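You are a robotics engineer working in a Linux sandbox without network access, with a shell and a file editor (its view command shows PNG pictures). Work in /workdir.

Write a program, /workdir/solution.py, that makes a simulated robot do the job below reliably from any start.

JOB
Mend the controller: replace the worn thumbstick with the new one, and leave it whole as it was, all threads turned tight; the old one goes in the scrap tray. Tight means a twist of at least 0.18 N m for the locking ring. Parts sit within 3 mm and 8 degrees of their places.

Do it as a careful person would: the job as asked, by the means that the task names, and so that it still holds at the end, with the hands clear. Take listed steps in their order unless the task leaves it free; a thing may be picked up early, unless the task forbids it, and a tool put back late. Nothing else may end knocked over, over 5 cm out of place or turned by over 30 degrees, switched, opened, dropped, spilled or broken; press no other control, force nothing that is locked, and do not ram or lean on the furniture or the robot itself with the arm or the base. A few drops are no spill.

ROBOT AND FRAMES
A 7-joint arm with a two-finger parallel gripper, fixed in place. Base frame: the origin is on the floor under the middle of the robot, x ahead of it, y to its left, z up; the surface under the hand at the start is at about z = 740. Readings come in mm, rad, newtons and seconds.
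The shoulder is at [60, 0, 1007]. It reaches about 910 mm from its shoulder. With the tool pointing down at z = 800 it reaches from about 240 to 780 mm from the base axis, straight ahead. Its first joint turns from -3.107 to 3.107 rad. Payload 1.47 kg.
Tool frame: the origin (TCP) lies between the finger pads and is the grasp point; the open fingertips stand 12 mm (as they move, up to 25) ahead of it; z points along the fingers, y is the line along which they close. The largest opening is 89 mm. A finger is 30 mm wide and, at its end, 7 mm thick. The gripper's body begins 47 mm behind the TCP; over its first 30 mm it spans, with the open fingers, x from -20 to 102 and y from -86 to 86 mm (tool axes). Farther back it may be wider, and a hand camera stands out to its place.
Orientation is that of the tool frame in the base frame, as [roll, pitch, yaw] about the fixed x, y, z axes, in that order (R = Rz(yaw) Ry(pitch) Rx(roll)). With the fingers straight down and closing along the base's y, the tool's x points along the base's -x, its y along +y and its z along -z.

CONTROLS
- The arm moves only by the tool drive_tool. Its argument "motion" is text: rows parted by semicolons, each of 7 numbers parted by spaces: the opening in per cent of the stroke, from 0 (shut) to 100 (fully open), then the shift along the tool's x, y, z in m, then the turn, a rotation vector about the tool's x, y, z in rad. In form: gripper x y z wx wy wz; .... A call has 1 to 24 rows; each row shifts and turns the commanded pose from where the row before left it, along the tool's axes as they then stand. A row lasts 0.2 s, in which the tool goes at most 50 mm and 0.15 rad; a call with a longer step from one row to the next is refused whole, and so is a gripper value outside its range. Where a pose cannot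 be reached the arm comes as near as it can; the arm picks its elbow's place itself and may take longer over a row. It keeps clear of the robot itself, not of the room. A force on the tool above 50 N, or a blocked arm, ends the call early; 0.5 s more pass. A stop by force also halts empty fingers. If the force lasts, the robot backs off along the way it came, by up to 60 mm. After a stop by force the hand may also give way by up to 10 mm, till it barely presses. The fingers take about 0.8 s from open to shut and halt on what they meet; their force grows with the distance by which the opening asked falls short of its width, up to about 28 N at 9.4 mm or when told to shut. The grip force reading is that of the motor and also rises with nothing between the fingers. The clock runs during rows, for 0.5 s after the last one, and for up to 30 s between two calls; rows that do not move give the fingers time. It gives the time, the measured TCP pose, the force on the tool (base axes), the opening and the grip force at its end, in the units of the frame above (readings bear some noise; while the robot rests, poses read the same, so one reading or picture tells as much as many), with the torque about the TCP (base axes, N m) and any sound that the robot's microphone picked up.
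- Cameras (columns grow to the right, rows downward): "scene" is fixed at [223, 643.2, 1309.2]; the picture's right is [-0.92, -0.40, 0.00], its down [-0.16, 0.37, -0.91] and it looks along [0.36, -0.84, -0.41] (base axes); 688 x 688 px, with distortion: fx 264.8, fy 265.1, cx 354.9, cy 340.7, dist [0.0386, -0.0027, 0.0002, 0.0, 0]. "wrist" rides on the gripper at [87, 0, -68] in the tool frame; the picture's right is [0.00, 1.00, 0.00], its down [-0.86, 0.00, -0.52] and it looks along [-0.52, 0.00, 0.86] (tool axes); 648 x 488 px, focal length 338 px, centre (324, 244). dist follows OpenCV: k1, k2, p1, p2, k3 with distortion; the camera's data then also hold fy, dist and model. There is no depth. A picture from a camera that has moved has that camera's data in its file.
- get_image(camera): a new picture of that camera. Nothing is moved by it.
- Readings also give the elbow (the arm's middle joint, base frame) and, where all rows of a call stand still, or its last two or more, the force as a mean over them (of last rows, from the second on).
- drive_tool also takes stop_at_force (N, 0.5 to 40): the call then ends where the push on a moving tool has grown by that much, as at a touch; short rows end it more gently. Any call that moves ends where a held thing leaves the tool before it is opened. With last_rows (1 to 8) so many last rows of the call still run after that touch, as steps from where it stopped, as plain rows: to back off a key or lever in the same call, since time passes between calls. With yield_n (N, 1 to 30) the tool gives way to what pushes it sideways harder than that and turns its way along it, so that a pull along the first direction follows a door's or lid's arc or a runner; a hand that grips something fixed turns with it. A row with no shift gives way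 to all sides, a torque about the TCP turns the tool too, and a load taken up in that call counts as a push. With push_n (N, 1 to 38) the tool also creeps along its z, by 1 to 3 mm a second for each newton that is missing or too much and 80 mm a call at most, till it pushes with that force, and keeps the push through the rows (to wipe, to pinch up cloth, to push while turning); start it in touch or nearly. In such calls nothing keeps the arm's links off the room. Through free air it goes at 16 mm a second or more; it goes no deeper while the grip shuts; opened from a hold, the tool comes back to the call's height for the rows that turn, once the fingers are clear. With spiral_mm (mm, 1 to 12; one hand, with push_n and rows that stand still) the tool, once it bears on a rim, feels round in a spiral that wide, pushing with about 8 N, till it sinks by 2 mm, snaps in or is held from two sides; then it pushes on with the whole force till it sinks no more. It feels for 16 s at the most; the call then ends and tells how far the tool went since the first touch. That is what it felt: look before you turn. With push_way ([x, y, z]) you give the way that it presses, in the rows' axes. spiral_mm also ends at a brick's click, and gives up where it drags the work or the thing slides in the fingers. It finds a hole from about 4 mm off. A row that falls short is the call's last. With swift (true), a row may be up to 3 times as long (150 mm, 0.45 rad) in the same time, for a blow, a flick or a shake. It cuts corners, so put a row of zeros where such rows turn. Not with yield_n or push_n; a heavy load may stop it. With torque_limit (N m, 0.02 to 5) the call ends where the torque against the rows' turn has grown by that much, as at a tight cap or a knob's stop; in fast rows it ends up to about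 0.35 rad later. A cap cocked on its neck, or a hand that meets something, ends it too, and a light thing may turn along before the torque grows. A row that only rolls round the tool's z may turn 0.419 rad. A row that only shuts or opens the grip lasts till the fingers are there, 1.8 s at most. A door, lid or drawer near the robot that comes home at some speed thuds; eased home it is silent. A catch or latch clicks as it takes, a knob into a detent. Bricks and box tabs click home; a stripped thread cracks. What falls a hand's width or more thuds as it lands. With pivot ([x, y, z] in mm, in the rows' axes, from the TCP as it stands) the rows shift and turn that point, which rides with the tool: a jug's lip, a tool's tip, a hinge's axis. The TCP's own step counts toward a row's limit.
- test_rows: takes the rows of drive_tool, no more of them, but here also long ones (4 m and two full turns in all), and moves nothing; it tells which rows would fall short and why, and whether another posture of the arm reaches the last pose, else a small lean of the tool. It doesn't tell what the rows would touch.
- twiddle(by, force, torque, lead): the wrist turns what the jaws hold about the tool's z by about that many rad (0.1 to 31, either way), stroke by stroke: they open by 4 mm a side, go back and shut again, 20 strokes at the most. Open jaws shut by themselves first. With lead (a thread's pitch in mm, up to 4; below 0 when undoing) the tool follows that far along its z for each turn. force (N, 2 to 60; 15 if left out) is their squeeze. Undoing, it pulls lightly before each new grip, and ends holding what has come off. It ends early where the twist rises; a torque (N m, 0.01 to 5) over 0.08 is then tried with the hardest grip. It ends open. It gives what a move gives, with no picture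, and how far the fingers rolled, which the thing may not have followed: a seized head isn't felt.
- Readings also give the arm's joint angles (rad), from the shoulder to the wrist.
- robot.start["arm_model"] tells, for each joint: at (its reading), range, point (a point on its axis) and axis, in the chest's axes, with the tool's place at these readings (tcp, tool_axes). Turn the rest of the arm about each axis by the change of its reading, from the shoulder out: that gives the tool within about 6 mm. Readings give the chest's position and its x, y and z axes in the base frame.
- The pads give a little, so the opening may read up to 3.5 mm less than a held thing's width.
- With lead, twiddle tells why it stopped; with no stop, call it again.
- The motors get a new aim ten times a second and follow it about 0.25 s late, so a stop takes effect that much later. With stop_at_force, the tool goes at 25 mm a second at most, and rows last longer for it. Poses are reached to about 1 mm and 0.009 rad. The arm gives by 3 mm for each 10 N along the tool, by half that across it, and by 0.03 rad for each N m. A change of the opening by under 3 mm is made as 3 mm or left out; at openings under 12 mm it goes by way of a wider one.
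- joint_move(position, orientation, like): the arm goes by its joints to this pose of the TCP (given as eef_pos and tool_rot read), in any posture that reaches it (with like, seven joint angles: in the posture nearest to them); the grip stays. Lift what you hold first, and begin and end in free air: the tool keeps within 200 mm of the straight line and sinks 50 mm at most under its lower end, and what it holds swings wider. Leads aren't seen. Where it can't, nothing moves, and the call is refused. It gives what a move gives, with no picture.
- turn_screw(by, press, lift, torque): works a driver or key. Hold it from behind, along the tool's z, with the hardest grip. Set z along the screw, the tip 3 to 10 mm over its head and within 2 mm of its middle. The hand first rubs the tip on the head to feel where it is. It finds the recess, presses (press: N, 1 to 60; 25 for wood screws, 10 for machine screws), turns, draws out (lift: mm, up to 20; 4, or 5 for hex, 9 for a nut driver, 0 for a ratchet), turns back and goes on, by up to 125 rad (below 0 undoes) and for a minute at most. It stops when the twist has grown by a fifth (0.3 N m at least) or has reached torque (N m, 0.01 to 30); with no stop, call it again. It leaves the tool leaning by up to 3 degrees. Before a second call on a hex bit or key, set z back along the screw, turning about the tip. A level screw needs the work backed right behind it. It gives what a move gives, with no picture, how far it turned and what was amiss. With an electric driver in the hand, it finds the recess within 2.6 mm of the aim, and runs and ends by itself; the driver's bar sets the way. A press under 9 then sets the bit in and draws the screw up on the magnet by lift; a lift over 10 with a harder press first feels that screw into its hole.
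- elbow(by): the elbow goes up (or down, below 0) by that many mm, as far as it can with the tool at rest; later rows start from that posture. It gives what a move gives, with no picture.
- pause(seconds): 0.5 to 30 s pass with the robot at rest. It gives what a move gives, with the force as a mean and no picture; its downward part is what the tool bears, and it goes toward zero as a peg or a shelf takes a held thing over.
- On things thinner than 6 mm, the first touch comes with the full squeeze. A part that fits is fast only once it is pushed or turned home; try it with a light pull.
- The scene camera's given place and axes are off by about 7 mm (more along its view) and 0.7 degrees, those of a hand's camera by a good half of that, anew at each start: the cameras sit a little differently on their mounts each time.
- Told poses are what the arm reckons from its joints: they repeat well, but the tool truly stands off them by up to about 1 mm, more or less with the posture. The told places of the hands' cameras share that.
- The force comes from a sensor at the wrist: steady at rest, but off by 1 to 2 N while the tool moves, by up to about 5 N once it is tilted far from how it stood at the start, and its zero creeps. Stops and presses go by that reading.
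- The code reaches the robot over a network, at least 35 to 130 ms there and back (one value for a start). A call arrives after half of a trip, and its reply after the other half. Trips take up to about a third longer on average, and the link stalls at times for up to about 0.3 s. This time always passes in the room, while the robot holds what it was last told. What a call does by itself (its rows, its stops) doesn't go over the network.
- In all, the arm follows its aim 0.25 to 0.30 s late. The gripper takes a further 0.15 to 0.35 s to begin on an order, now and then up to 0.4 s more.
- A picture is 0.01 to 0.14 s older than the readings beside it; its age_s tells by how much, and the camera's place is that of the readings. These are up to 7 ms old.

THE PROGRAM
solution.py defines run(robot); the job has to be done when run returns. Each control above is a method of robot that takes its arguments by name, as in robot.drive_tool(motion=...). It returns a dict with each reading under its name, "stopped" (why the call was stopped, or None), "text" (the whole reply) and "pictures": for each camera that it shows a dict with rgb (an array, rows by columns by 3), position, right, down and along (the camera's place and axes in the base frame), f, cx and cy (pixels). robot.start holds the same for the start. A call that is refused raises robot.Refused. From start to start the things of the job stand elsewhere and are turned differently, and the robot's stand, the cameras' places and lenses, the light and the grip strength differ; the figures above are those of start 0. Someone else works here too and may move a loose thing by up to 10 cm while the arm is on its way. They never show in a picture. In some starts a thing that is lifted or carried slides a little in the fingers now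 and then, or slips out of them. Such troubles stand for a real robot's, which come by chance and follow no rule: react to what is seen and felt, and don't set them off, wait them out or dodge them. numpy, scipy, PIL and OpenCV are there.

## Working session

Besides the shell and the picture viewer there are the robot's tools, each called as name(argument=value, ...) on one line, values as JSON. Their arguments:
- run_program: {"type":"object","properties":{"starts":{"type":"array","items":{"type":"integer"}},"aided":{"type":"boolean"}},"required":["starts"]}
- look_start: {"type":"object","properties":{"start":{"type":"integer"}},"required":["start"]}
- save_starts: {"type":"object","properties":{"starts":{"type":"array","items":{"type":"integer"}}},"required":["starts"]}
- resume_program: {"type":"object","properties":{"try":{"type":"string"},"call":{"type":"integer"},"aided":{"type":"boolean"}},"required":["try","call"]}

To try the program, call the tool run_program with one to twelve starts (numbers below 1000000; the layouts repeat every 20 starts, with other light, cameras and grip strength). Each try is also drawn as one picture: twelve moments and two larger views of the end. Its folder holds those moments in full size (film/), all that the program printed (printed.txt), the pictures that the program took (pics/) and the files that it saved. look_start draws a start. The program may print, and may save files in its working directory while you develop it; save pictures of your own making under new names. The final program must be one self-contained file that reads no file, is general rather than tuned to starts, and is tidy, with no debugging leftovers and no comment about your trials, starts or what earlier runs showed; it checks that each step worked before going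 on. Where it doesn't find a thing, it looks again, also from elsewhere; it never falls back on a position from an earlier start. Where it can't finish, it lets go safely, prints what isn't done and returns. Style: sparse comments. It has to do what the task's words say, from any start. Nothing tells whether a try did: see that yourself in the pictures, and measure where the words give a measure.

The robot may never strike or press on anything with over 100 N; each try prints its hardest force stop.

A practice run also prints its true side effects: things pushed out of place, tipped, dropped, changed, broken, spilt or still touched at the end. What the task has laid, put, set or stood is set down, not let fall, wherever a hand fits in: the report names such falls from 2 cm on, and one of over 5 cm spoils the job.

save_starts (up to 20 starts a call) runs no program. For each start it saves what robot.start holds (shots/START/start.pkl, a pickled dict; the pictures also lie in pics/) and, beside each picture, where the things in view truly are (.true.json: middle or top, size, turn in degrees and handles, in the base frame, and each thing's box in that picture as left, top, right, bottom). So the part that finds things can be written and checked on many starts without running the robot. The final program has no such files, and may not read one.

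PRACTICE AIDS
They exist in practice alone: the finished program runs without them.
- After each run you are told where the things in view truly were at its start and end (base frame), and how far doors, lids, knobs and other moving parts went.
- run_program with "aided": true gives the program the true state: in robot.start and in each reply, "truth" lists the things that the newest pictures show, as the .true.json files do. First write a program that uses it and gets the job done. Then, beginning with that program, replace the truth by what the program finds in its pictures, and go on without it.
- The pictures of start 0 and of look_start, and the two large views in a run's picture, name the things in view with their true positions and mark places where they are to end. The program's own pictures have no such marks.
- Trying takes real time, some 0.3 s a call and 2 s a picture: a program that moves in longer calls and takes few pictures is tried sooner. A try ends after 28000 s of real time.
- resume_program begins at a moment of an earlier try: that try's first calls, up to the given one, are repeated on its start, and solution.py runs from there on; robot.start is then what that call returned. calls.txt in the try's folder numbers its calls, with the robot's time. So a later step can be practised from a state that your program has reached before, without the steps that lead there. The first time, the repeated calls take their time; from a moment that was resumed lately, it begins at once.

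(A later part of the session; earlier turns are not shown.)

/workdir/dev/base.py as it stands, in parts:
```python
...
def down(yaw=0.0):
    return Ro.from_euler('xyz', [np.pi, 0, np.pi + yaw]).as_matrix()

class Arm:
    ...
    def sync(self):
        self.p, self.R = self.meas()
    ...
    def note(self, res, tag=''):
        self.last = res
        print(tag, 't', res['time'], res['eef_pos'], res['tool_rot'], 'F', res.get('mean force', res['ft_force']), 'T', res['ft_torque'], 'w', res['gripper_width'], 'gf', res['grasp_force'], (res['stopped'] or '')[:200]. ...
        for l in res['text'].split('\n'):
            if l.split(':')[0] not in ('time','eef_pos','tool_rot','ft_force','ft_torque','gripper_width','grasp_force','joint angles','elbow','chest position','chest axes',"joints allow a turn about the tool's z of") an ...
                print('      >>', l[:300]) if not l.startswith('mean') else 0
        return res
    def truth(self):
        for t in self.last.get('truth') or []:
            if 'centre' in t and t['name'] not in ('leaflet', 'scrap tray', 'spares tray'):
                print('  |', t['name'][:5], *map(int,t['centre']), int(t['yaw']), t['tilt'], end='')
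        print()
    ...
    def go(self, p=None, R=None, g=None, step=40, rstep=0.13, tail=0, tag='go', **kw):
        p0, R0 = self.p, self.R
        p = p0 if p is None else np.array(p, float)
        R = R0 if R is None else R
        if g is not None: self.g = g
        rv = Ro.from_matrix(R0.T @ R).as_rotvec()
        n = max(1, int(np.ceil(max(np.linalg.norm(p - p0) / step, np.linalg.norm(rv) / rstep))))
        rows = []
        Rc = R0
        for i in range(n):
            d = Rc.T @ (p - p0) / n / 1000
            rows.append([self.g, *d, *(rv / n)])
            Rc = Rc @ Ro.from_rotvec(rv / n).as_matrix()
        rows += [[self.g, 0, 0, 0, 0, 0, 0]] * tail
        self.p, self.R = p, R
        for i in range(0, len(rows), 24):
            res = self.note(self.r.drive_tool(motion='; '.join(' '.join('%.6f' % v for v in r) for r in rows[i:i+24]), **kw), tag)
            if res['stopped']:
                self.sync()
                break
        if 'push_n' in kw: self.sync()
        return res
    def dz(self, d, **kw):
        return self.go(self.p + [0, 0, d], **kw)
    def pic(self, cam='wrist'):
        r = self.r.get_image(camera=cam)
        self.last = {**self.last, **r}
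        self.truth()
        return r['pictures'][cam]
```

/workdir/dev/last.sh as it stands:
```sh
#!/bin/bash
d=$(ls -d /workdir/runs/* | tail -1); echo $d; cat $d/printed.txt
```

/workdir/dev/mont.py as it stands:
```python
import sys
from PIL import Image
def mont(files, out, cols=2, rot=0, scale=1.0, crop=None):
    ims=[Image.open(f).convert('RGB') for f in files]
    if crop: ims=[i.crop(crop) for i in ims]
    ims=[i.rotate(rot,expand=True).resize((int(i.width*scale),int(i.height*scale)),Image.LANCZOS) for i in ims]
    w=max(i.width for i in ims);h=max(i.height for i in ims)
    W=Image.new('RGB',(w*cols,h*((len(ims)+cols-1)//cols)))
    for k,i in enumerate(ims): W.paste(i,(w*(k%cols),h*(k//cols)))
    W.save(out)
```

```bash
cd /workdir; dev/last.sh | grep -E "^(turn|pull|  \|)" | cut -c1-220; d=$(ls -d runs/* | tail -1); tail -8 $d/calls.txt; python3 -c "
import sys,glob; sys.path.insert(0,'dev')
from mont import *
mont(sorted(glob.glob('$d/pics/*wrist.png'))[-6:],'pics/b.png',3,0,1.6,(134,150,514,488))
"
```

```text
turn t 15.9 [625.4, 150.6, 799.5] [-3.142, 0.003, 2.627] F [-1.07, 0.56, 2.72] T [0.03, -0.06, -0.03] w 55.9 gf 26.5 
turn t 25.8 [625.3, 150.5, 799.7] [-3.138, 0.002, 2.629] F [-1.14, 0.5, 2.88] T [-0.03, 0.01, -0.03] w 56.4 gf 28.5 
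turn t 35.2 [625.2, 150.4, 799.2] [-3.141, 0.0, 2.628] F [-0.78, -0.38, 2.65] T [0.05, -0.02, 0.01] w 55.9 gf 28.0 
turn t 45.0 [625.1, 150.7, 799.7] [-3.142, 0.002, 2.627] F [-1.3, 0.46, 2.73] T [-0.01, 0.04, -0.03] w 55.9 gf 27.8 
pull t 47.3 [625.0, 149.9, 802.2] [-3.142, 0.003, 2.627] F [0.05, 0.15, -1.2] T [-0.02, -0.01, 0.0] w 55.9 gf 27.6 
  | new t 528 260 759 -98 0  | face  625 150 787 -89 0  | locki 625 150 782 30 0  | worn  630 150 787 -89 0  | contr 587 149 766 -89 0
turn t 57.9 [625.1, 149.7, 799.4] [-3.14, 0.003, 2.627] F [-0.97, -0.26, 2.71] T [-0.04, 0.01, -0.01] w 56.4 gf 28.1 
pull t 60.1 [624.7, 150.0, 801.9] [3.142, 0.003, 2.623] F [-0.06, 0.15, -1.26] T [-0.01, -0.04, 0.0] w 56.4 gf 28.0 
  | new t 528 260 759 -98 0  | face  625 150 787 -89 0  | locki 625 150 783 150 0  | worn  630 150 788 -89 0  | contr 587 149 766 -89 0
turn t 70.9 [625.3, 150.4, 799.3] [-3.14, 0.002, 2.628] F [-1.08, 0.01, 2.56] T [-0.05, -0.01, -0.03] w 55.9 gf 27.4 
pull t 73.1 [624.9, 150.5, 802.1] [-3.14, 0.002, 2.627] F [-0.11, 0.28, -1.34] T [-0.04, -0.05, 0.0] w 55.9 gf 27.8 
  | new t 528 260 759 -98 0  | face  625 150 787 -89 0  | locki 625 151 784 -90 0  | worn  630 151 788 -88 0  | contr 587 149 766 -88 0
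turn t 83.8 [625.1, 150.1, 798.4] [-3.138, 0.0, 2.629] F [-0.14, 0.26, 0.26] T [-0.03, -0.02, 0.0] w 55.9 gf 27.6 
pull t 86.1 [624.8, 150.1, 802.7] [-3.138, 0.0, 2.629] F [-0.12, 0.22, -0.15] T [-0.02, -0.01, 0.0] w 55.9 gf 27.5 
  | new t 528 260 759 -98 0  | face  625 151 784 -88 0  | locki 624 151 785 30 0  | worn  630 151 785 -88 0  | contr 587 150 763 -88 0
  | new t 528 260 759 -98 0  | face  625 151 784 -88 0  | locki 624 151 795 30 0  | worn  630 151 785 -88 0  | contr 587 150 763 -88 0
  | new t 528 260 759 -98 0  | face  625 151 784 -88 0  | locki 625 151 795 -29 0  | worn  630 151 785 -88 0  | contr 587 150 763 -88 0
  | new t 528 260 759 -98 0  | face  625 151 784 -88 0  | locki 625 151 825 -30 0  | worn  630 151 785 -88 0  | contr 587 150 763 -88 0
41 86.1 s drive_tool
42 86.2 s get_image
43 88.5 s drive_tool
44 88.6 s get_image
45 91.1 s drive_tool
46 91.2 s get_image
47 93.6 s drive_tool
48 93.7 s get_image
```

View /workdir/pics/b.png

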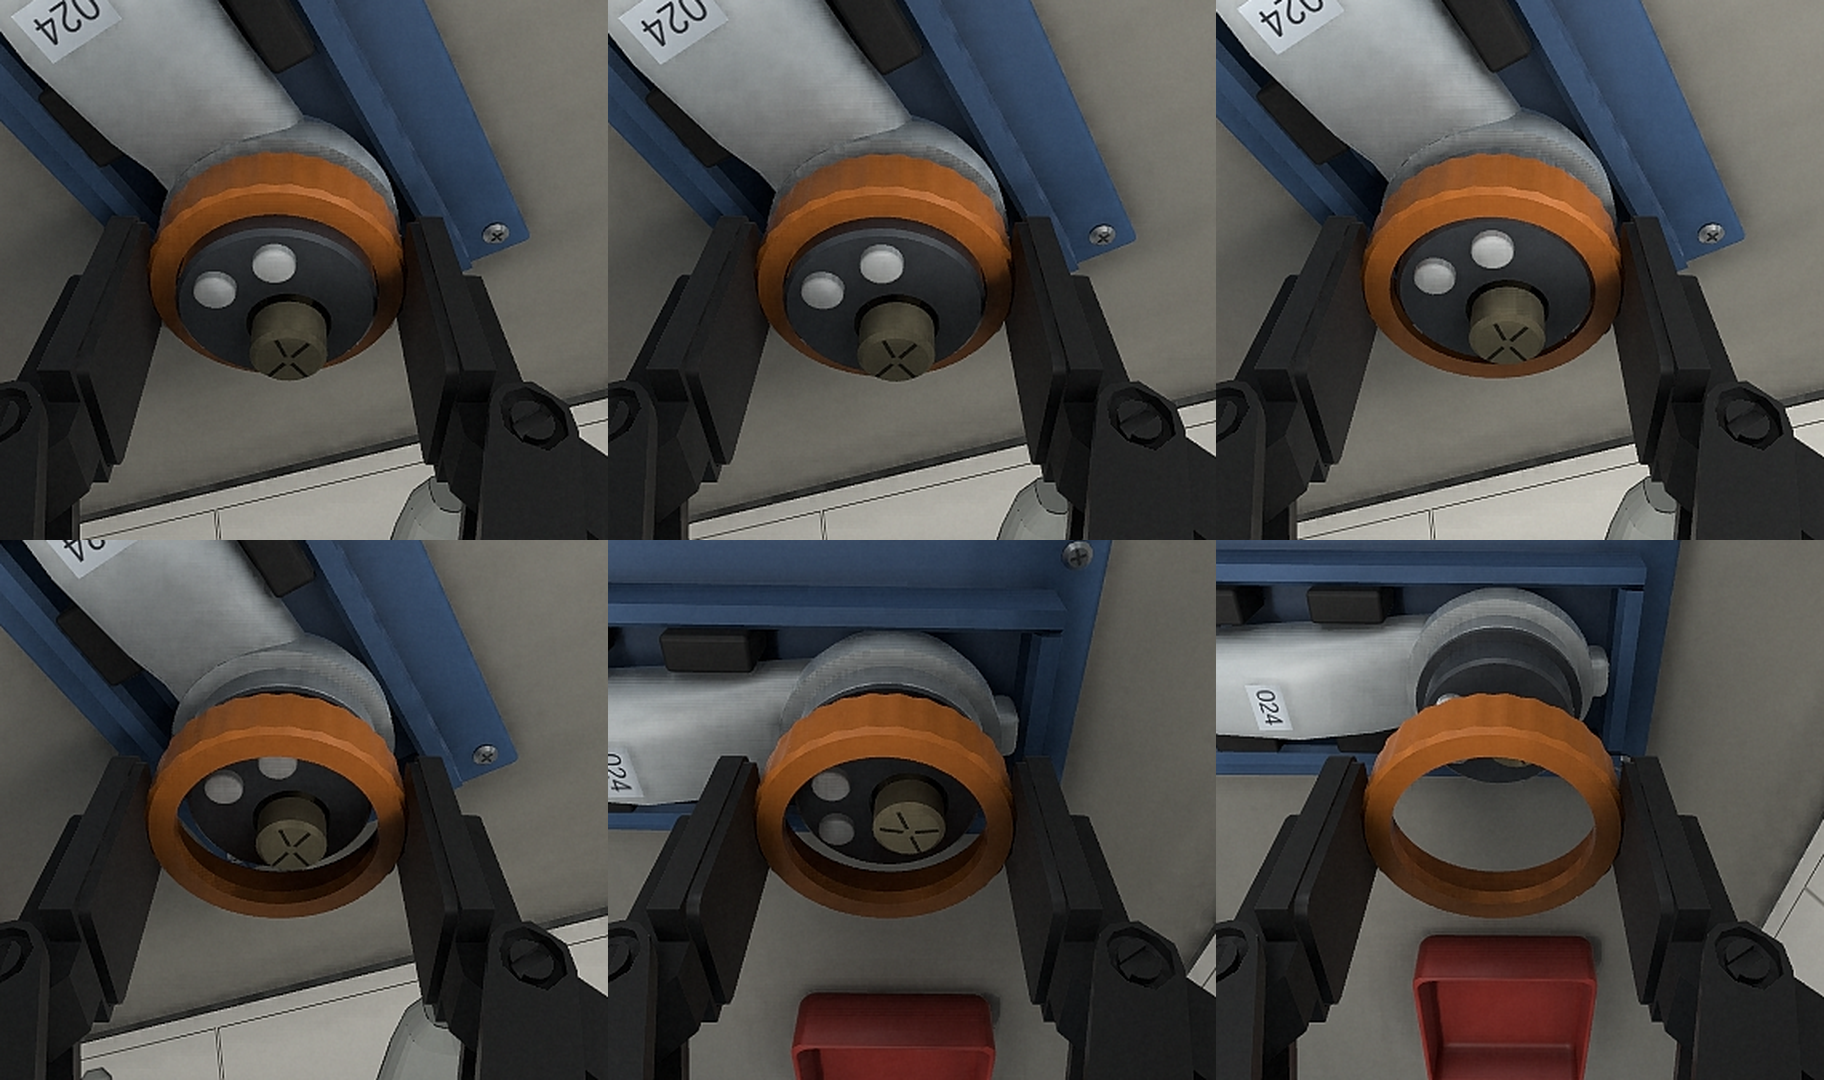

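```bash
cd /workdir; cat > dev/e6.py <<'EOF'
def run(robot):
    a = Arm(robot)
    a.g = 0
    for d in (0.00004, 0.00014):
        for k in range(3):
            a.note(robot.drive_tool(motion='; '.join(['0 0 0 %.6f 0 0 0' % -d]*24)), 'tiny %g' % d)
    for k in range(3):
        a.note(robot.drive_tool(motion='; '.join(['0 0 0 0 0 0 0.00044']*24)), 'tinyrot')
    a.sync()
    c = np.array([625,151,0.])
    R = down(-np.pi/2)
    a.go([500, 20, 842], R)
    a.go([500, 20, 775], R)
    a.go([500, 20, 755], R, step=2, stop_at_force=2, tag='set')
    a.go(g=78, tag='open'); a.pic()
    a.go([500, 20, 842], R); a.pic()
    a.go([c[0], c[1], 842], R, g=64); a.pic()
    a.go([c[0], c[1], 808], R, step=5, stop_at_force=3); a.pic()
    a.go(g=0, tag='shut'); a.pic()
    a.dz(4, step=1, tail=3); a.pic()
    a.dz(30, step=5, tail=3); a.pic()
    a.go([500, -90, 842], R); a.pic()
    a.go([500, -90, 785], R)
    a.go([500, -90, 755], R, step=2, stop_at_force=2, tag='set')
    a.go(g=64, tag='open'); a.pic()
    a.go([500, -90, 842], R); a.pic()
    a.go([c[0]+5, c[1], 842], R, g=100); a.pic()
    a.go([c[0]+5, c[1], 815], R, g=40); a.pic()
EOF
cat dev/base.py dev/e6.py > solution.py
```

```text
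(no output)
```

resume_program(try="007_start0", call=47, aided=true)

```text
start 0: the program ran to its end; ended at 175 s after 38 calls; force stops 0; side effects: none; picture: runs/008_start0/film.png
truly, at the start (base frame, mm): new thumbstick middle [528.0, 260.0, 759.0], turned -98.0 degrees; face plate middle [625.0, 150.0, 784.0], turned -90.0 degrees; locking ring middle [625.0, 150.0, 777.0], turned -90.0 degrees; worn thumbstick middle [630.0, 150.0, 785.0], turned -90.0 degrees; scrap tray top [625.0, -70.0, 744.0], turned -90.0 degrees; scrap tray middle [625.0, -70.0, 752.0], turned -90.0 degrees
truly, at the end (base frame, mm): new thumbstick middle [528.0, 260.0, 759.0], turned -98.0 degrees; face plate middle [500.0, -90.0, 749.0], turned -88.0 degrees; locking ring middle [500.0, 21.0, 746.0], turned -31.0 degrees; worn thumbstick middle [630.0, 151.0, 785.0], turned -88.0 degrees; scrap tray top [625.0, -70.0, 744.0], turned -90.0 degrees; controller body middle [587.0, 150.0, 763.0], turned -88.0 degrees; spares tray middle [528.0, 260.0, 746.0], turned -104.0 degrees; leaflet middle [859.0, 93.0, 873.0], turned -96.0 degrees; scrap tray middle [625.0, -70.0, 752.0], turned -90.0 degrees
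 T [-0.02, -0.03, 0.01] w 57.3 gf 0.1 
  | new t 528 260 759 -98 0  | face  625 151 784 -88 0  | locki 500 21 746 -31 0  | worn  630 151 785 -88 0  | contr 587 150 763 -88 0
shut t 156.3 [624.2, 151.0, 807.8] [3.138, -0.004, 1.573] F [-0.22, 0.19, 0.16] T [0.0, -0.03, 0.01] w 42.3 gf 27.4 
  | new t 528 260 759 -98 0  | face  624 151 784 -88 0  | locki 500 21 746 -31 0  | worn  630 151 785 -88 0  | contr 587 150 763 -88 0
go t 158.5 [624.1, 150.6, 811.9] [3.138, -0.004, 1.573] F [-0.19, 0.06, -0.16] T [0.02, -0.03, 0.0] w 42.3 gf 28.1 
  | new t 528 260 759 -98 0  | face  624 151 788 -88 0  | locki 500 21 746 -31 0  | worn  630 151 785 -88 0  | contr 587 150 763 -88 0
go t 161.0 [624.0, 151.1, 842.4] [3.138, -0.004, 1.573] F [-0.24, 0.12, -0.01] T [-0.01, -0.01, 0.0] w 42.3 gf 27.5 
  | new t 528 260 759 -98 0  | face  624 151 819 -88 0  | locki 500 21 746 -31 0  | worn  630 151 785 -88 0  | contr 587 150 763 -88 0
go t 163.2 [499.2, -89.6, 841.2] [3.138, -0.004, 1.573] F [-0.5, 0.2, -0.3] T [-0.02, -0.06, 0.0] w 42.3 gf 27.7 
  | new t 528 260 759 -98 0  | face  499 -90 818 -88 0  | locki 500 21 746 -31 0  | worn  630 151 785 -88 0  | contr 587 150 763 -88 0  | grip  895 -270 770 -98 0
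go t 164.4 [500.6, -90.1, 784.4] [3.136, -0.002, 1.573] F [0.0, 0.1, 0.1] T [0.0, -0.01, 0.0] w 42.3 gf 28.1 
set t 166.6 [500.1, -90.0, 772.8] [3.138, -0.004, 1.573] F [-0.1, 0.2, 0.6] T [-0.02, -0.01, 0.01] w 42.3 gf 27.7 stopped in row 8: TOUCH
open t 168.1 [500.1, -90.0, 772.8] [3.138, -0.004, 1.573] F [-0.26, 0.14, 0.26] T [-0.02, -0.02, 0.01] w 56.4 gf 0.2 
  | new t 528 260 759 -98 0  | face  500 -90 749 -88 0  | locki 500 21 746 -31 0  | worn  630 151 785 -88 0  | contr 587 150 763 -88 0  | grip  895 -270 770 -98 0
go t 169.4 [499.4, -89.8, 842.5] [-3.14, 0.002, 1.573] F [-0.2, 0.0, 0.2] T [0.02, -0.03, 0.01] w 56.4 gf 0.0 
  | new t 528 260 759 -98 0  | face  500 -90 749 -88 0  | locki 500 21 746 -31 0  | worn  630 151 785 -88 0  | contr 587 150 763 -88 0  | grip  895 -270 770 -98 0
go t 172.4 [630.0, 150.4, 842.0] [-3.14, 0.002, 1.571] F [-0.3, 0.1, -0.1] T [-0.01, -0.04, 0.0] w 88.3 gf 0.1 
  | new t 528 260 759 -98 0  | face  500 -90 749 -88 0  | locki 500 21 746 -31 0  | worn  630 151 785 -88 0  | contr 587 150 763 -88 0
go t 174.9 [630.3, 151.3, 814.7] [3.14, 0.0, 1.572] F [-0.4, 0.2, -0.1] T [-0.03, -0.05, 0.0] w 35.2 gf 0.0 
  | new t 528 260 759 -98 0  | face  500 -90 749 -88 0  | locki 500 21 746 -31 0  | worn  630 151 785 -88 0  | contr 587 150 763 -88 0
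```

```bash
cd /workdir; dev/last.sh | head -22 | cut -c1-220; d=$(ls -d runs/* | tail -1); tail -2 $d/calls.txt; python3 -c "
import sys,glob; sys.path.insert(0,'dev')
from mont import *
f=sorted(glob.glob('$d/pics/*wrist.png'))
mont([f[i] for i in (-11,-9,-6,-5,-2,-1)],'pics/b.png',3,0,1.6,(134,130,514,448))
"
```

```text
/workdir/runs/008_start0
tiny 4e-05 t 99.1 [625.2, 150.1, 842.2] [-3.14, 0.005, 1.578] F [-0.2, 0.21, -0.16] T [-0.03, -0.03, 0.0] w 55.9 gf 27.5 
tiny 4e-05 t 104.5 [625.2, 150.1, 842.2] [-3.14, 0.005, 1.578] F [-0.25, 0.24, -0.18] T [-0.04, -0.02, 0.0] w 55.9 gf 27.6 
tiny 4e-05 t 110.0 [625.2, 150.1, 842.2] [-3.14, 0.005, 1.578] F [-0.27, 0.25, -0.17] T [-0.02, -0.05, 0.0] w 55.9 gf 27.8 
tiny 0.00014 t 115.5 [625.2, 150.0, 844.3] [-3.14, 0.005, 1.578] F [-0.2, 0.3, -0.1] T [-0.03, -0.02, 0.0] w 55.9 gf 27.9 
tiny 0.00014 t 120.9 [625.5, 149.9, 847.4] [-3.14, 0.005, 1.578] F [-0.2, 0.3, -0.1] T [-0.04, -0.03, 0.0] w 55.9 gf 27.6 
tiny 0.00014 t 126.4 [625.3, 150.0, 849.2] [-3.14, 0.005, 1.578] F [-0.3, 0.3, -0.1] T [-0.03, -0.04, 0.0] w 55.9 gf 27.4 
tinyrot t 131.8 [625.3, 150.0, 849.2] [-3.14, 0.006, 1.569] F [-0.3, 0.2, -0.1] T [-0.03, -0.03, 0.0] w 55.9 gf 27.2 
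tinyrot t 137.3 [625.2, 150.2, 849.8] [-3.14, 0.005, 1.56] F [-0.2, 0.2, 0.0] T [-0.02, -0.02, 0.0] w 55.9 gf 27.3 
tinyrot t 142.8 [625.2, 150.2, 849.8] [-3.14, 0.005, 1.543] F [-0.3, 0.1, 0.0] T [-0.01, -0.04, -0.01] w 55.9 gf 27.5 
go t 144.5 [499.8, 20.0, 841.1] [-3.142, -0.004, 1.567] F [-0.3, 0.3, 0.0] T [-0.05, -0.02, 0.0] w 55.9 gf 28.0 
go t 145.6 [499.9, 20.5, 774.9] [-3.138, -0.002, 1.567] F [-0.3, 0.3, 0.0] T [-0.03, -0.05, 0.01] w 55.9 gf 27.3 
set t 147.7 [500.0, 20.4, 763.7] [-3.138, -0.002, 1.567] F [-0.4, 0.1, 0.5] T [-0.01, -0.04, 0.0] w 55.9 gf 27.7 stopped in row 7: TOUCH
open t 148.9 [500.1, 20.3, 763.6] [-3.138, -0.002, 1.567] F [-0.32, 0.05, 0.26] T [-0.01, -0.04, 0.0] w 69.2 gf 0.0 
  | new t 528 260 759 -98 0  | face  625 151 784 -88 0  | locki 500 21 746 -31 0  | worn  630 151 785 -88 0  | contr 587 150 763 -88 0
go t 150.1 [498.8, 19.9, 841.6] [3.136, -0.004, 1.573] F [-0.6, 0.3, 0.0] T [-0.03, -0.08, -0.01] w 69.2 gf 0.1 
  | new t 528 260 759 -98 0  | face  625 151 784 -88 0  | locki 500 21 746 -31 0  | worn  630 151 785 -88 0  | contr 587 150 763 -88 0
go t 152.0 [623.8, 151.5, 841.7] [3.14, -0.002, 1.573] F [-0.2, 0.2, -0.2] T [-0.02, -0.03, 0.01] w 57.3 gf 0.1 
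  | new t 528 260 759 -98 0  | face  625 151 784 -88 0  | locki 500 21 746 -31 0  | worn  630 151 785 -88 0  | contr 587 150 763 -88 0
go t 154.2 [624.2, 151.1, 807.7] [3.138, -0.004, 1.573] F [-0.2, 0.2, 0.1] T [-0.02, -0.03, 0.01] w 57.3 gf 0.1 
  | new t 528 260 759 -98 0  | face  625 151 784 -88 0  | locki 500 21 746 -31 0  | worn  630 151 785 -88 0  | contr 587 150 763 -88 0
shut t 156.3 [624.2, 151.0, 807.8] [3.138, -0.004, 1.573] F [-0.22, 0.19, 0.16] T [0.0, -0.03, 0.01] w 42.3 gf 27.4 
84 174.9 s drive_tool
85 175.0 s get_image
```

View /workdir/pics/b.png

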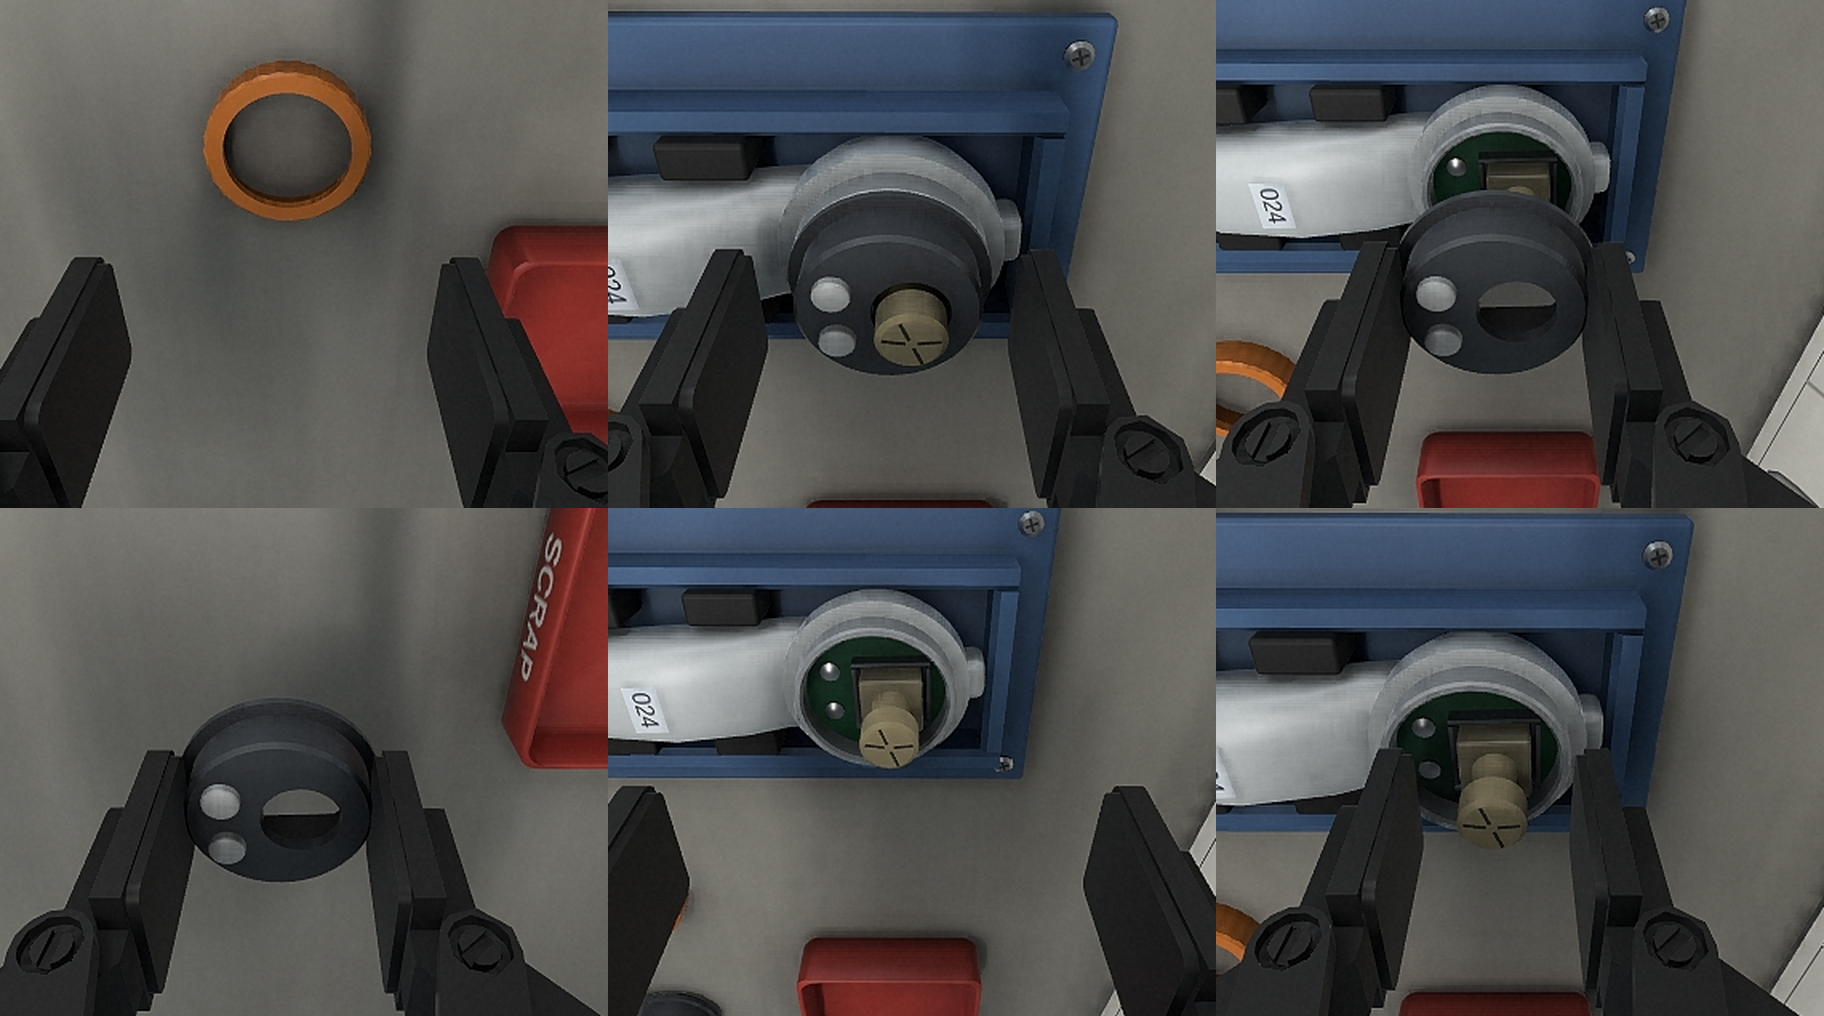

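```bash
cd /workdir; python3 - <<'EOF'
s=open('dev/base.py').read()
old=s[s.index("        rows = []\n"):s.index("        for i in range(0, len(rows), 24)")]
new='''        rows = []
        pc, Rc = p0.copy(), R0
        for i in range(1, n + 1):
            d = np.round(Rc.T @ (p0 + (p - p0) * i / n - pc) / 1000, 4)
            w = np.round(Ro.from_matrix(Rc.T @ R0 @ Ro.from_rotvec(rv * i / n).as_matrix()).as_rotvec(), 4)
            rows.append([self.g, *d, *w])
            pc = pc + Rc @ d * 1000
            Rc = Rc @ Ro.from_rotvec(w).as_matrix()
        rows += [[self.g, 0, 0, 0, 0, 0, 0]] * tail
        self.p, self.R = pc, Rc
'''
s=s.replace(old,new).replace("'%.6f'","'%.4f'")
s=s.replace("('leaflet', 'scrap tray', 'spares tray')","('leaflet', 'scrap tray', 'spares tray') and 'grip' not in t['name'] and 'strap' not in t['name']")
open('dev/base.py','w').write(s)
EOF
cat > dev/e7.py <<'EOF'
def run(robot):
    a = Arm(robot)
    a.g = 40
    R = down(-np.pi/2+0.03)
    a.go([630, 151, 814], R)
    a.go(g=0, tag='shut'); a.pic()
    for k in range(3):
        a.dz(2, step=1, tail=3); a.pic()
    a.dz(25, step=5, tail=3); a.pic()
EOF
cat dev/base.py dev/e7.py > solution.py
```

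```text
(no output)
```

resume_program(try="008_start0", call=84, aided=true)

```text
start 0: the program ran to its end; ended at 185 s after 11 calls; force stops 0; side effects: hc stick worn is still touched; picture: runs/009_start0/film.png
truly, at the start (base frame, mm): new thumbstick middle [528.0, 260.0, 759.0], turned -98.0 degrees; face plate middle [625.0, 150.0, 784.0], turned -90.0 degrees; locking ring middle [625.0, 150.0, 777.0], turned -90.0 degrees; worn thumbstick middle [630.0, 150.0, 785.0], turned -90.0 degrees; scrap tray top [625.0, -70.0, 744.0], turned -90.0 degrees; scrap tray middle [625.0, -70.0, 752.0], turned -90.0 degrees
truly, at the end (base frame, mm): new thumbstick middle [528.0, 260.0, 759.0], turned -98.0 degrees; face plate middle [500.0, -90.0, 749.0], turned -88.0 degrees; locking ring middle [500.0, 21.0, 746.0], turned -31.0 degrees; worn thumbstick middle [629.0, 151.0, 816.0], turned -88.0 degrees; scrap tray top [625.0, -70.0, 744.0], turned -90.0 degrees; controller body middle [586.0, 150.0, 763.0], turned -88.0 degrees; spares tray middle [528.0, 260.0, 746.0], turned -104.0 degrees; leaflet middle [859.0, 93.0, 873.0], turned -96.0 degrees; scrap tray middle [625.0, -70.0, 752.0], turned -90.0 degrees
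go t 175.7 [629.2, 151.0, 813.7] [3.14, 0.0, 1.599] F [-0.3, 0.1, 0.1] T [-0.02, -0.04, 0.0] w 35.2 gf 0.0 
shut t 177.4 [629.3, 151.1, 813.6] [3.14, 0.0, 1.599] F [-0.22, 0.16, 0.08] T [-0.02, -0.04, 0.0] w 15.6 gf 28.6 
  | new t 528 260 759 -98 0  | face  500 -90 749 -88 0  | locki 500 21 746 -31 0  | worn  629 151 785 -88 0  | contr 587 150 763 -88 0
go t 179.2 [629.3, 150.8, 815.6] [3.14, 0.0, 1.599] F [-0.29, 0.23, -0.05] T [-0.04, -0.04, 0.0] w 15.6 gf 27.6 
  | new t 528 260 759 -98 0  | face  500 -90 749 -88 0  | locki 500 21 746 -31 0  | worn  629 151 787 -88 0  | contr 586 150 763 -88 0
go t 180.9 [629.2, 150.8, 817.5] [3.14, 0.0, 1.599] F [-0.29, 0.24, -0.09] T [-0.04, -0.03, 0.0] w 15.6 gf 28.2 
  | new t 528 260 759 -98 0  | face  500 -90 749 -88 0  | locki 500 21 746 -31 0  | worn  629 151 789 -88 0  | contr 586 150 763 -88 0
go t 182.7 [629.9, 151.2, 819.5] [-3.142, 0.0, 1.599] F [-0.26, 0.25, -0.06] T [-0.04, -0.04, 0.0] w 15.6 gf 28.5 
  | new t 528 260 759 -98 0  | face  500 -90 749 -88 0  | locki 500 21 746 -31 0  | worn  630 151 791 -88 0  | contr 586 150 763 -88 0
go t 185.1 [629.4, 150.9, 844.6] [3.14, 0.0, 1.599] F [-0.34, 0.19, -0.09] T [-0.01, -0.04, 0.0] w 15.6 gf 27.8 
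  | new t 528 260 759 -98 0  | face  500 -90 749 -88 0  | locki 500 21 746 -31 0  | worn  629 151 816 -88 0  | contr 586 150 763 -88 0
```

```bash
cd /workdir; cat > dev/e8.py <<'EOF'
def run(robot):
    a = Arm(robot)
    a.g = 0
    R = down(-np.pi/2)
    a.go([625, -70, 845], R)
    a.go([625, -70, 800], R)
    a.go([625, -70, 770], R, step=2, stop_at_force=2, tag='set')
    a.go(g=35, tag='open'); a.pic()
    a.go([625, -70, 845], R); a.pic()
    a.go([630, 151, 845], R, g=100); a.pic()
    a.go([630, 151, 805], R); a.pic()
    a.go([630, 151, 845], R)
    R2 = down(-np.pi/2-np.radians(8))
    a.go([528, 260, 845], R2, g=40); 
    a.go([528, 260, 788], R2); a.pic()
    a.go(g=0, tag='shut'); a.pic()
    a.go([528, 260, 845], R2); a.pic()
    R = down(-np.pi/2+0.03)
    a.go([629.5, 151, 845], R); a.pic()
    a.go([629.5, 151, 826], R); a.pic()
    a.go([629.5, 151, 805], R, step=1, stop_at_force=3, tag='ins'); a.pic()
    a.go(g=40, tag='open'); a.pic()
    a.dz(30); a.pic()
EOF
cat dev/base.py dev/e8.py > solution.py
```

```text
(no output)
```

resume_program(try="009_start0", call=94, aided=true)

```text
start 0: the program ran to its end; ended at 214 s after 29 calls; force stops 0; side effects: none; picture: runs/010_start0/film.png
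truly, at the start (base frame, mm): new thumbstick middle [528.0, 260.0, 759.0], turned -98.0 degrees; face plate middle [625.0, 150.0, 784.0], turned -90.0 degrees; locking ring middle [625.0, 150.0, 777.0], turned -90.0 degrees; worn thumbstick middle [630.0, 150.0, 785.0], turned -90.0 degrees; scrap tray top [625.0, -70.0, 744.0], turned -90.0 degrees; scrap tray middle [625.0, -70.0, 752.0], turned -90.0 degrees
truly, at the end (base frame, mm): new thumbstick middle [630.0, 151.0, 785.0], turned -87.0 degrees; face plate middle [500.0, -90.0, 749.0], turned -88.0 degrees; locking ring middle [500.0, 21.0, 746.0], turned -31.0 degrees; worn thumbstick middle [625.0, -70.0, 759.0], turned -90.0 degrees; scrap tray top [625.0, -70.0, 744.0], turned -90.0 degrees; controller body middle [587.0, 150.0, 763.0], turned -88.0 degrees; spares tray middle [528.0, 260.0, 746.0], turned -104.0 degrees; leaflet middle [859.0, 93.0, 873.0], turned -96.0 degrees; scrap tray middle [625.0, -70.0, 752.0], turned -90.0 degrees
5 -70 759 -90 0  | contr 586 150 763 -88 0
go t 197.7 [631.4, 150.7, 805.8] [3.138, -0.002, 1.564] F [-0.3, 0.3, 0.1] T [-0.04, -0.05, 0.0] w 88.8 gf 0.1 
  | new t 528 260 759 -98 0  | face  500 -90 749 -88 0  | locki 500 21 746 -31 0  | worn  625 -70 759 -90 0  | contr 586 150 763 -88 0
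go t 198.9 [630.6, 150.4, 845.1] [3.138, -0.002, 1.564] F [-0.3, 0.3, -0.2] T [-0.04, -0.04, 0.0] w 88.8 gf 0.1 
go t 201.7 [529.5, 260.0, 845.4] [3.142, 0.0, 1.428] F [-0.3, 0.1, 0.1] T [-0.01, -0.05, 0.0] w 35.6 gf 0.0 
go t 202.8 [529.3, 260.4, 788.1] [3.142, 0.0, 1.428] F [-0.2, 0.5, 0.3] T [-0.06, -0.03, 0.01] w 35.6 gf 0.0 
  | new t 528 260 759 -98 0  | face  500 -90 749 -88 0  | locki 500 21 746 -31 0  | worn  625 -70 759 -90 0  | contr 586 150 763 -88 0
shut t 204.3 [528.9, 260.6, 787.8] [3.142, 0.0, 1.428] F [-0.39, 0.22, 0.38] T [-0.03, -0.04, 0.01] w 15.6 gf 27.7 
  | new t 529 260 759 -98 1  | face  500 -90 749 -88 0  | locki 500 21 746 -31 0  | worn  625 -70 759 -90 0  | contr 586 150 763 -88 0
go t 205.5 [528.6, 260.1, 844.4] [-3.14, 0.0, 1.428] F [-0.3, 0.2, -0.3] T [-0.02, -0.03, 0.0] w 15.6 gf 27.7 
  | new t 529 259 816 -98 1  | face  500 -90 749 -88 0  | locki 500 21 746 -31 0  | worn  625 -70 759 -90 0  | contr 586 150 763 -88 0
go t 207.1 [630.5, 150.8, 844.7] [3.14, 0.0, 1.597] F [-0.4, 0.3, 0.1] T [-0.03, -0.07, -0.01] w 15.6 gf 28.2 
  | new t 631 150 816 -89 1  | face  500 -90 749 -88 0  | locki 500 21 746 -31 0  | worn  625 -70 759 -90 0  | contr 586 150 763 -88 0
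go t 208.2 [630.0, 150.6, 825.6] [3.14, 0.0, 1.595] F [-0.3, 0.1, -0.1] T [0.0, -0.05, 0.0] w 15.6 gf 28.1 
  | new t 630 150 797 -89 1  | face  500 -90 749 -88 0  | locki 500 21 746 -31 0  | worn  625 -70 759 -90 0  | contr 586 150 763 -88 0
ins t 211.5 [630.2, 150.7, 817.4] [3.14, 0.0, 1.597] F [-0.4, 0.4, 0.3] T [0.0, -0.03, 0.0] w 15.6 gf 28.2 stopped in row 13: TOUCH
  | new t 630 150 789 -89 1  | face  500 -90 749 -88 0  | locki 500 21 746 -31 0  | worn  625 -70 759 -90 0  | contr 587 150 763 -88 0
open t 213.1 [630.3, 150.7, 817.5] [3.14, 0.0, 1.595] F [-0.41, 0.23, 0.08] T [-0.02, -0.05, 0.0] w 35.2 gf 0.2 
  | new t 630 151 785 -87 0  | face  500 -90 749 -88 0  | locki 500 21 746 -31 0  | worn  625 -70 759 -90 0  | contr 587 150 763 -88 0
go t 214.2 [629.9, 150.6, 848.0] [3.138, 0.0, 1.597] F [-0.4, 0.0, 0.4] T [0.0, -0.06, 0.0] w 35.2 gf 0.0 
  | new t 630 151 785 -87 0  | face  500 -90 749 -88 0  | locki 500 21 746 -31 0  | worn  625 -70 759 -90 0  | contr 587 150 763 -88 0
```

```bash
cd /workdir; d=$(ls -d runs/* | tail -1); tail -2 $d/calls.txt; python3 -c "
import sys,glob; sys.path.insert(0,'dev')
from mont import *
f=sorted(glob.glob('$d/pics/*wrist.png'))
mont([f[i] for i in (-11,-9,-7,-6,-4,-1)],'pics/b.png',3,0,2.0,(174,130,474,408))
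"
```

```text
122 214.2 s drive_tool
123 214.3 s get_image
```

View /workdir/pics/b.png

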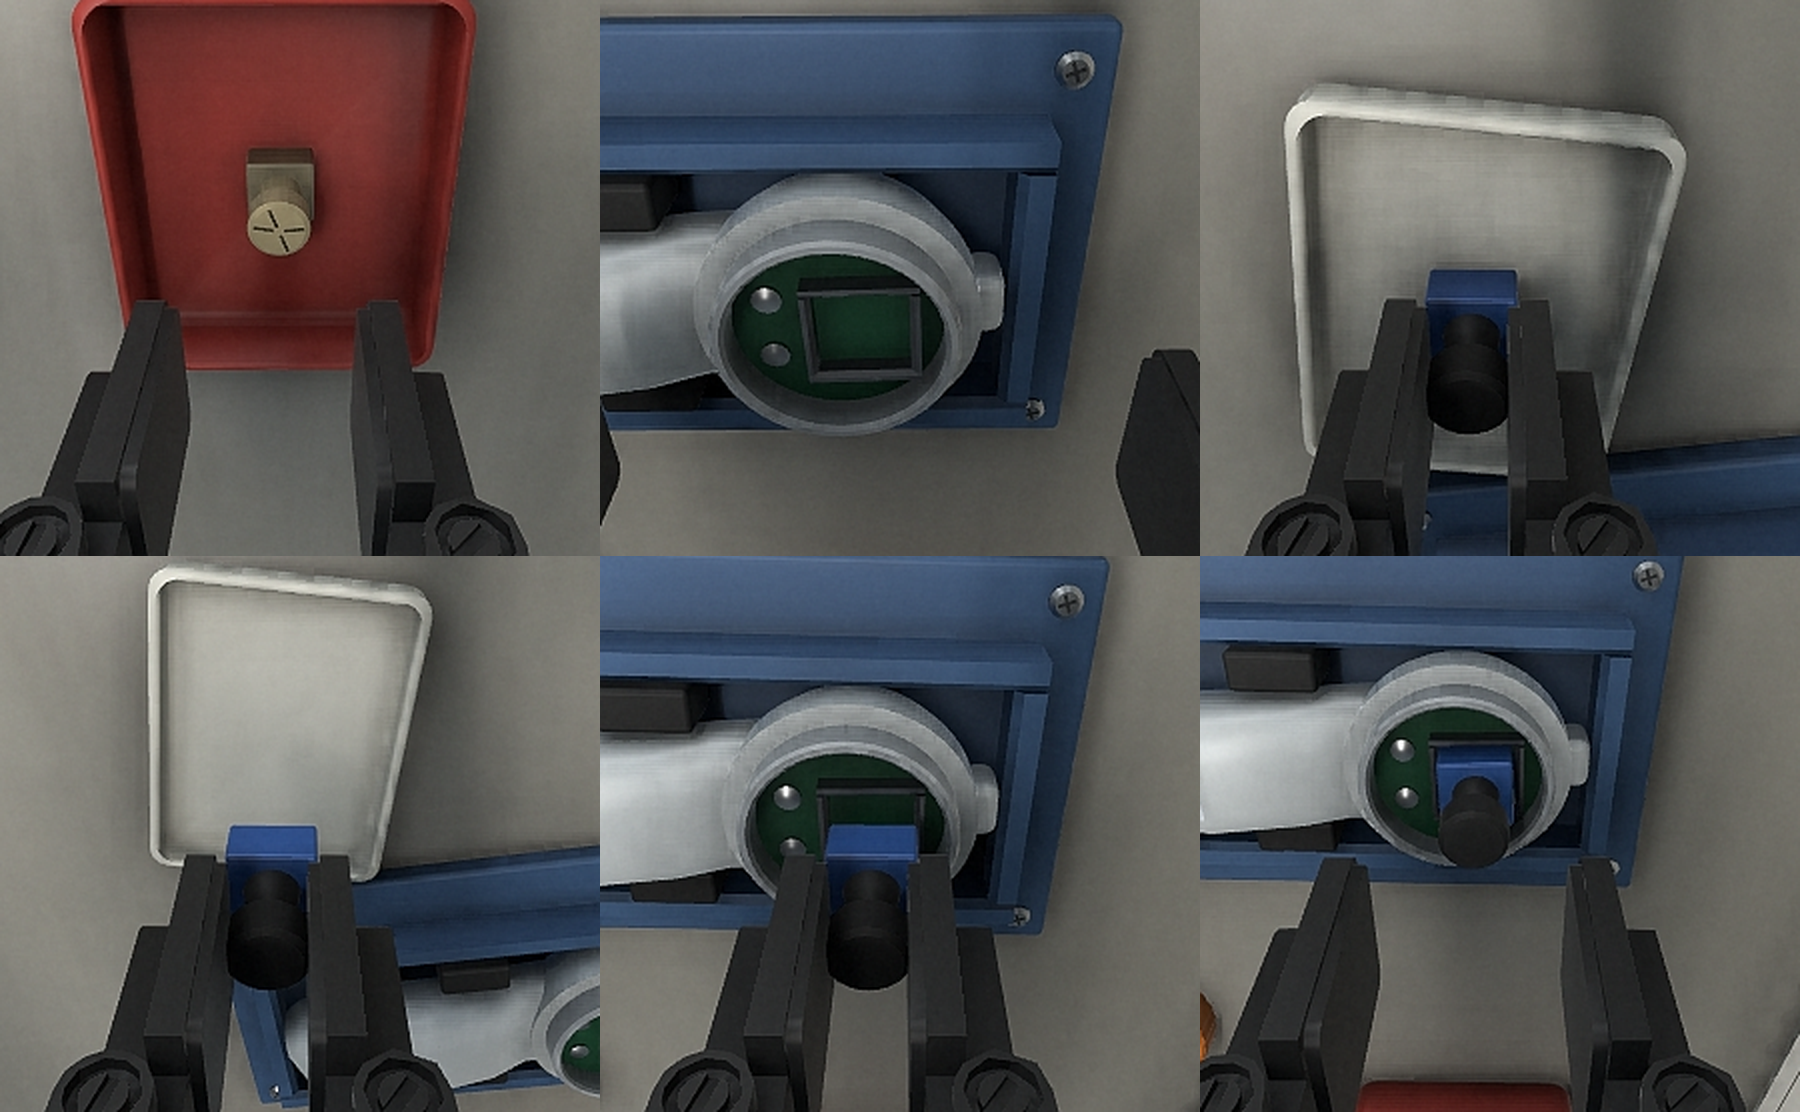

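```bash
cd /workdir; cat > dev/e9.py <<'EOF'
def run(robot):
    a = Arm(robot)
    a.g = 40
    R = down(-np.pi/2)
    a.go([500, -90, 848], R, g=64)
    a.go([500, -90, 772.5], R)
    a.go(g=0, tag='shut'); a.pic()
    a.go([500, -90, 845], R)
    a.go([625, 151, 845], R); a.pic()
    a.go([625, 151, 830], R)
    a.go([625, 151, 800], R, step=1.5, stop_at_force=5, tag='ins'); a.pic()
    a.go(g=64, tag='open'); a.pic()
    a.dz(40); a.pic()
    hi, lo = -np.pi/2+1.05, -np.pi/2-1.05
    a.go([500, 21, 848], down(hi), g=78)
    a.go([500, 21, 766])
    a.go(g=0, tag='shut'); a.pic()
    a.go([500, 21, 845])
    a.go([625, 151, 845]); a.pic()
    a.go([625, 151, 825])
    a.go([625, 151, 795], step=1.5, stop_at_force=5, tag='ins'); a.pic()
    for k in range(9):
        p = a.p.copy()
        r = a.go(p - [0, 0, 0.7 + (1 if k == 0 else 0)], down(lo), torque_limit=0.25, tag='turn'); a.pic()
        if r['stopped']: break
        a.go(g=78, tag='open')
        a.go(R=down(hi), rstep=0.4)
        a.go(g=0, tag='shut')
    for k in range(4):
        a.go(R=a.R @ Ro.from_rotvec([0,0,0.02]).as_matrix(), tail=3, tag='more')
    a.pic()
EOF
cat dev/base.py dev/e9.py > solution.py
```

```text
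(no output)
```

resume_program(try="010_start0", call=122, aided=true)

```text
start 0: the program ran to its end; ended at 308 s after 61 calls; force stops 0; side effects: hc ring is still touched; picture: runs/011_start0/film.png
truly, at the start (base frame, mm): new thumbstick middle [528.0, 260.0, 759.0], turned -98.0 degrees; face plate middle [625.0, 150.0, 784.0], turned -90.0 degrees; locking ring middle [625.0, 150.0, 777.0], turned -90.0 degrees; worn thumbstick middle [630.0, 150.0, 785.0], turned -90.0 degrees; scrap tray top [625.0, -70.0, 744.0], turned -90.0 degrees; scrap tray middle [625.0, -70.0, 752.0], turned -90.0 degrees
truly, at the end (base frame, mm): new thumbstick middle [630.0, 150.0, 785.0], turned -92.0 degrees; face plate middle [625.0, 149.0, 784.0], turned -92.0 degrees; locking ring middle [625.0, 149.0, 777.0], turned -44.0 degrees; worn thumbstick middle [625.0, -70.0, 759.0], turned -90.0 degrees; scrap tray top [625.0, -70.0, 744.0], turned -90.0 degrees; controller body middle [587.0, 151.0, 764.0], turned -92.0 degrees; spares tray middle [528.0, 260.0, 746.0], turned -104.0 degrees; scrap tray middle [625.0, -70.0, 752.0], turned -90.0 degrees; leaflet middle [859.0, 93.0, 873.0], turned -96.0 degrees
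1
open t 278.5 [624.4, 151.3, 796.6] [3.136, -0.002, 0.522] F [-0.1, -0.11, 0.16] T [-0.03, -0.02, 0.0] w 69.7 gf 0.1 
go t 280.4 [624.5, 151.0, 796.5] [3.137, 0.0, 2.623] F [-0.5, 0.3, -0.1] T [-0.03, -0.06, 0.0] w 69.7 gf 0.1 
shut t 282.3 [624.7, 150.7, 796.5] [3.141, 0.005, 2.618] F [-0.26, -0.15, 0.21] T [-0.02, -0.05, -0.01] w 55.9 gf 28.0 
turn t 286.3 [624.7, 151.2, 795.7] [3.136, 0.002, 0.518] F [0.6, -1.7, 0.0] T [-0.08, -0.05, 0.0] w 55.9 gf 27.3 
  | new t 630 152 785 -90 0  | face  625 151 784 -90 0  | locki 625 151 778 89 0  | worn  625 -70 759 -90 0  | contr 587 151 764 -90 0
open t 287.7 [624.6, 151.5, 795.7] [-3.138, 0.0, 0.518] F [-0.05, -0.57, -0.06] T [0.01, -0.04, 0.0] w 69.2 gf 0.1 
go t 289.7 [624.7, 151.8, 795.3] [3.138, 0.003, 2.621] F [-0.2, 0.3, 0.3] T [-0.04, -0.04, 0.01] w 69.2 gf 0.0 
shut t 291.7 [624.6, 151.0, 795.8] [-3.141, 0.005, 2.62] F [-0.31, -0.17, 0.1] T [-0.03, -0.04, -0.01] w 55.9 gf 27.7 
turn t 295.8 [624.9, 151.0, 795.3] [3.136, 0.002, 0.52] F [0.1, -1.0, 0.1] T [-0.05, -0.07, 0.03] w 55.9 gf 27.9 
  | new t 630 151 785 -90 0  | face  624 151 784 -90 0  | locki 625 151 777 -31 0  | worn  625 -70 759 -90 0  | contr 587 151 764 -90 0
open t 297.1 [624.6, 151.8, 795.4] [3.136, 0.002, 0.513] F [-0.14, -0.28, -0.01] T [-0.01, 0.0, 0.0] w 69.7 gf 0.1 
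go t 299.1 [625.1, 151.6, 795.2] [3.142, 0.004, 2.62] F [-0.2, 0.2, -0.2] T [-0.01, -0.03, 0.0] w 69.7 gf 0.1 
shut t 301.1 [625.0, 151.0, 795.4] [-3.138, 0.007, 2.614] F [0.22, -1.05, 0.1] T [-0.1, -0.03, -0.01] w 56.4 gf 27.8 
turn t 302.3 [624.5, 151.1, 795.5] [-3.138, 0.005, 2.456] F [0.9, 0.9, -0.1] T [-0.02, -0.09, -0.11] w 56.4 gf 28.0 stopped in row 3: the torque grew by the amount asked; the commanded pose is now the measured one
  | new t 629 152 785 -88 0  | face  624 151 784 -88 0  | locki 624 151 777 -40 0  | worn  625 -70 759 -90 0  | contr 586 150 764 -88 0
more t 303.9 [624.7, 149.7, 795.3] [-3.138, 0.002, 2.44] F [-0.59, 0.92, 0.32] T [-0.01, -0.05, -0.04] w 56.4 gf 27.4 
more t 305.4 [624.7, 149.7, 795.3] [-3.138, 0.002, 2.423] F [-0.21, 0.06, 0.18] T [-0.04, 0.02, 0.01] w 56.4 gf 27.5 
more t 306.8 [624.7, 149.8, 795.3] [-3.138, 0.002, 2.403] F [-0.33, 0.17, 0.1] T [-0.03, -0.04, 0.02] w 56.4 gf 27.7 
more t 308.3 [624.8, 149.2, 795.2] [-3.138, 0.004, 2.384] F [-0.62, -0.78, 0.23] T [-0.04, -0.05, 0.1] w 56.4 gf 27.3 
  | new t 630 150 785 -92 0  | face  625 149 784 -92 0  | locki 625 149 777 -44 0  | worn  625 -70 759 -90 0  | contr 587 151 764 -92 0
```

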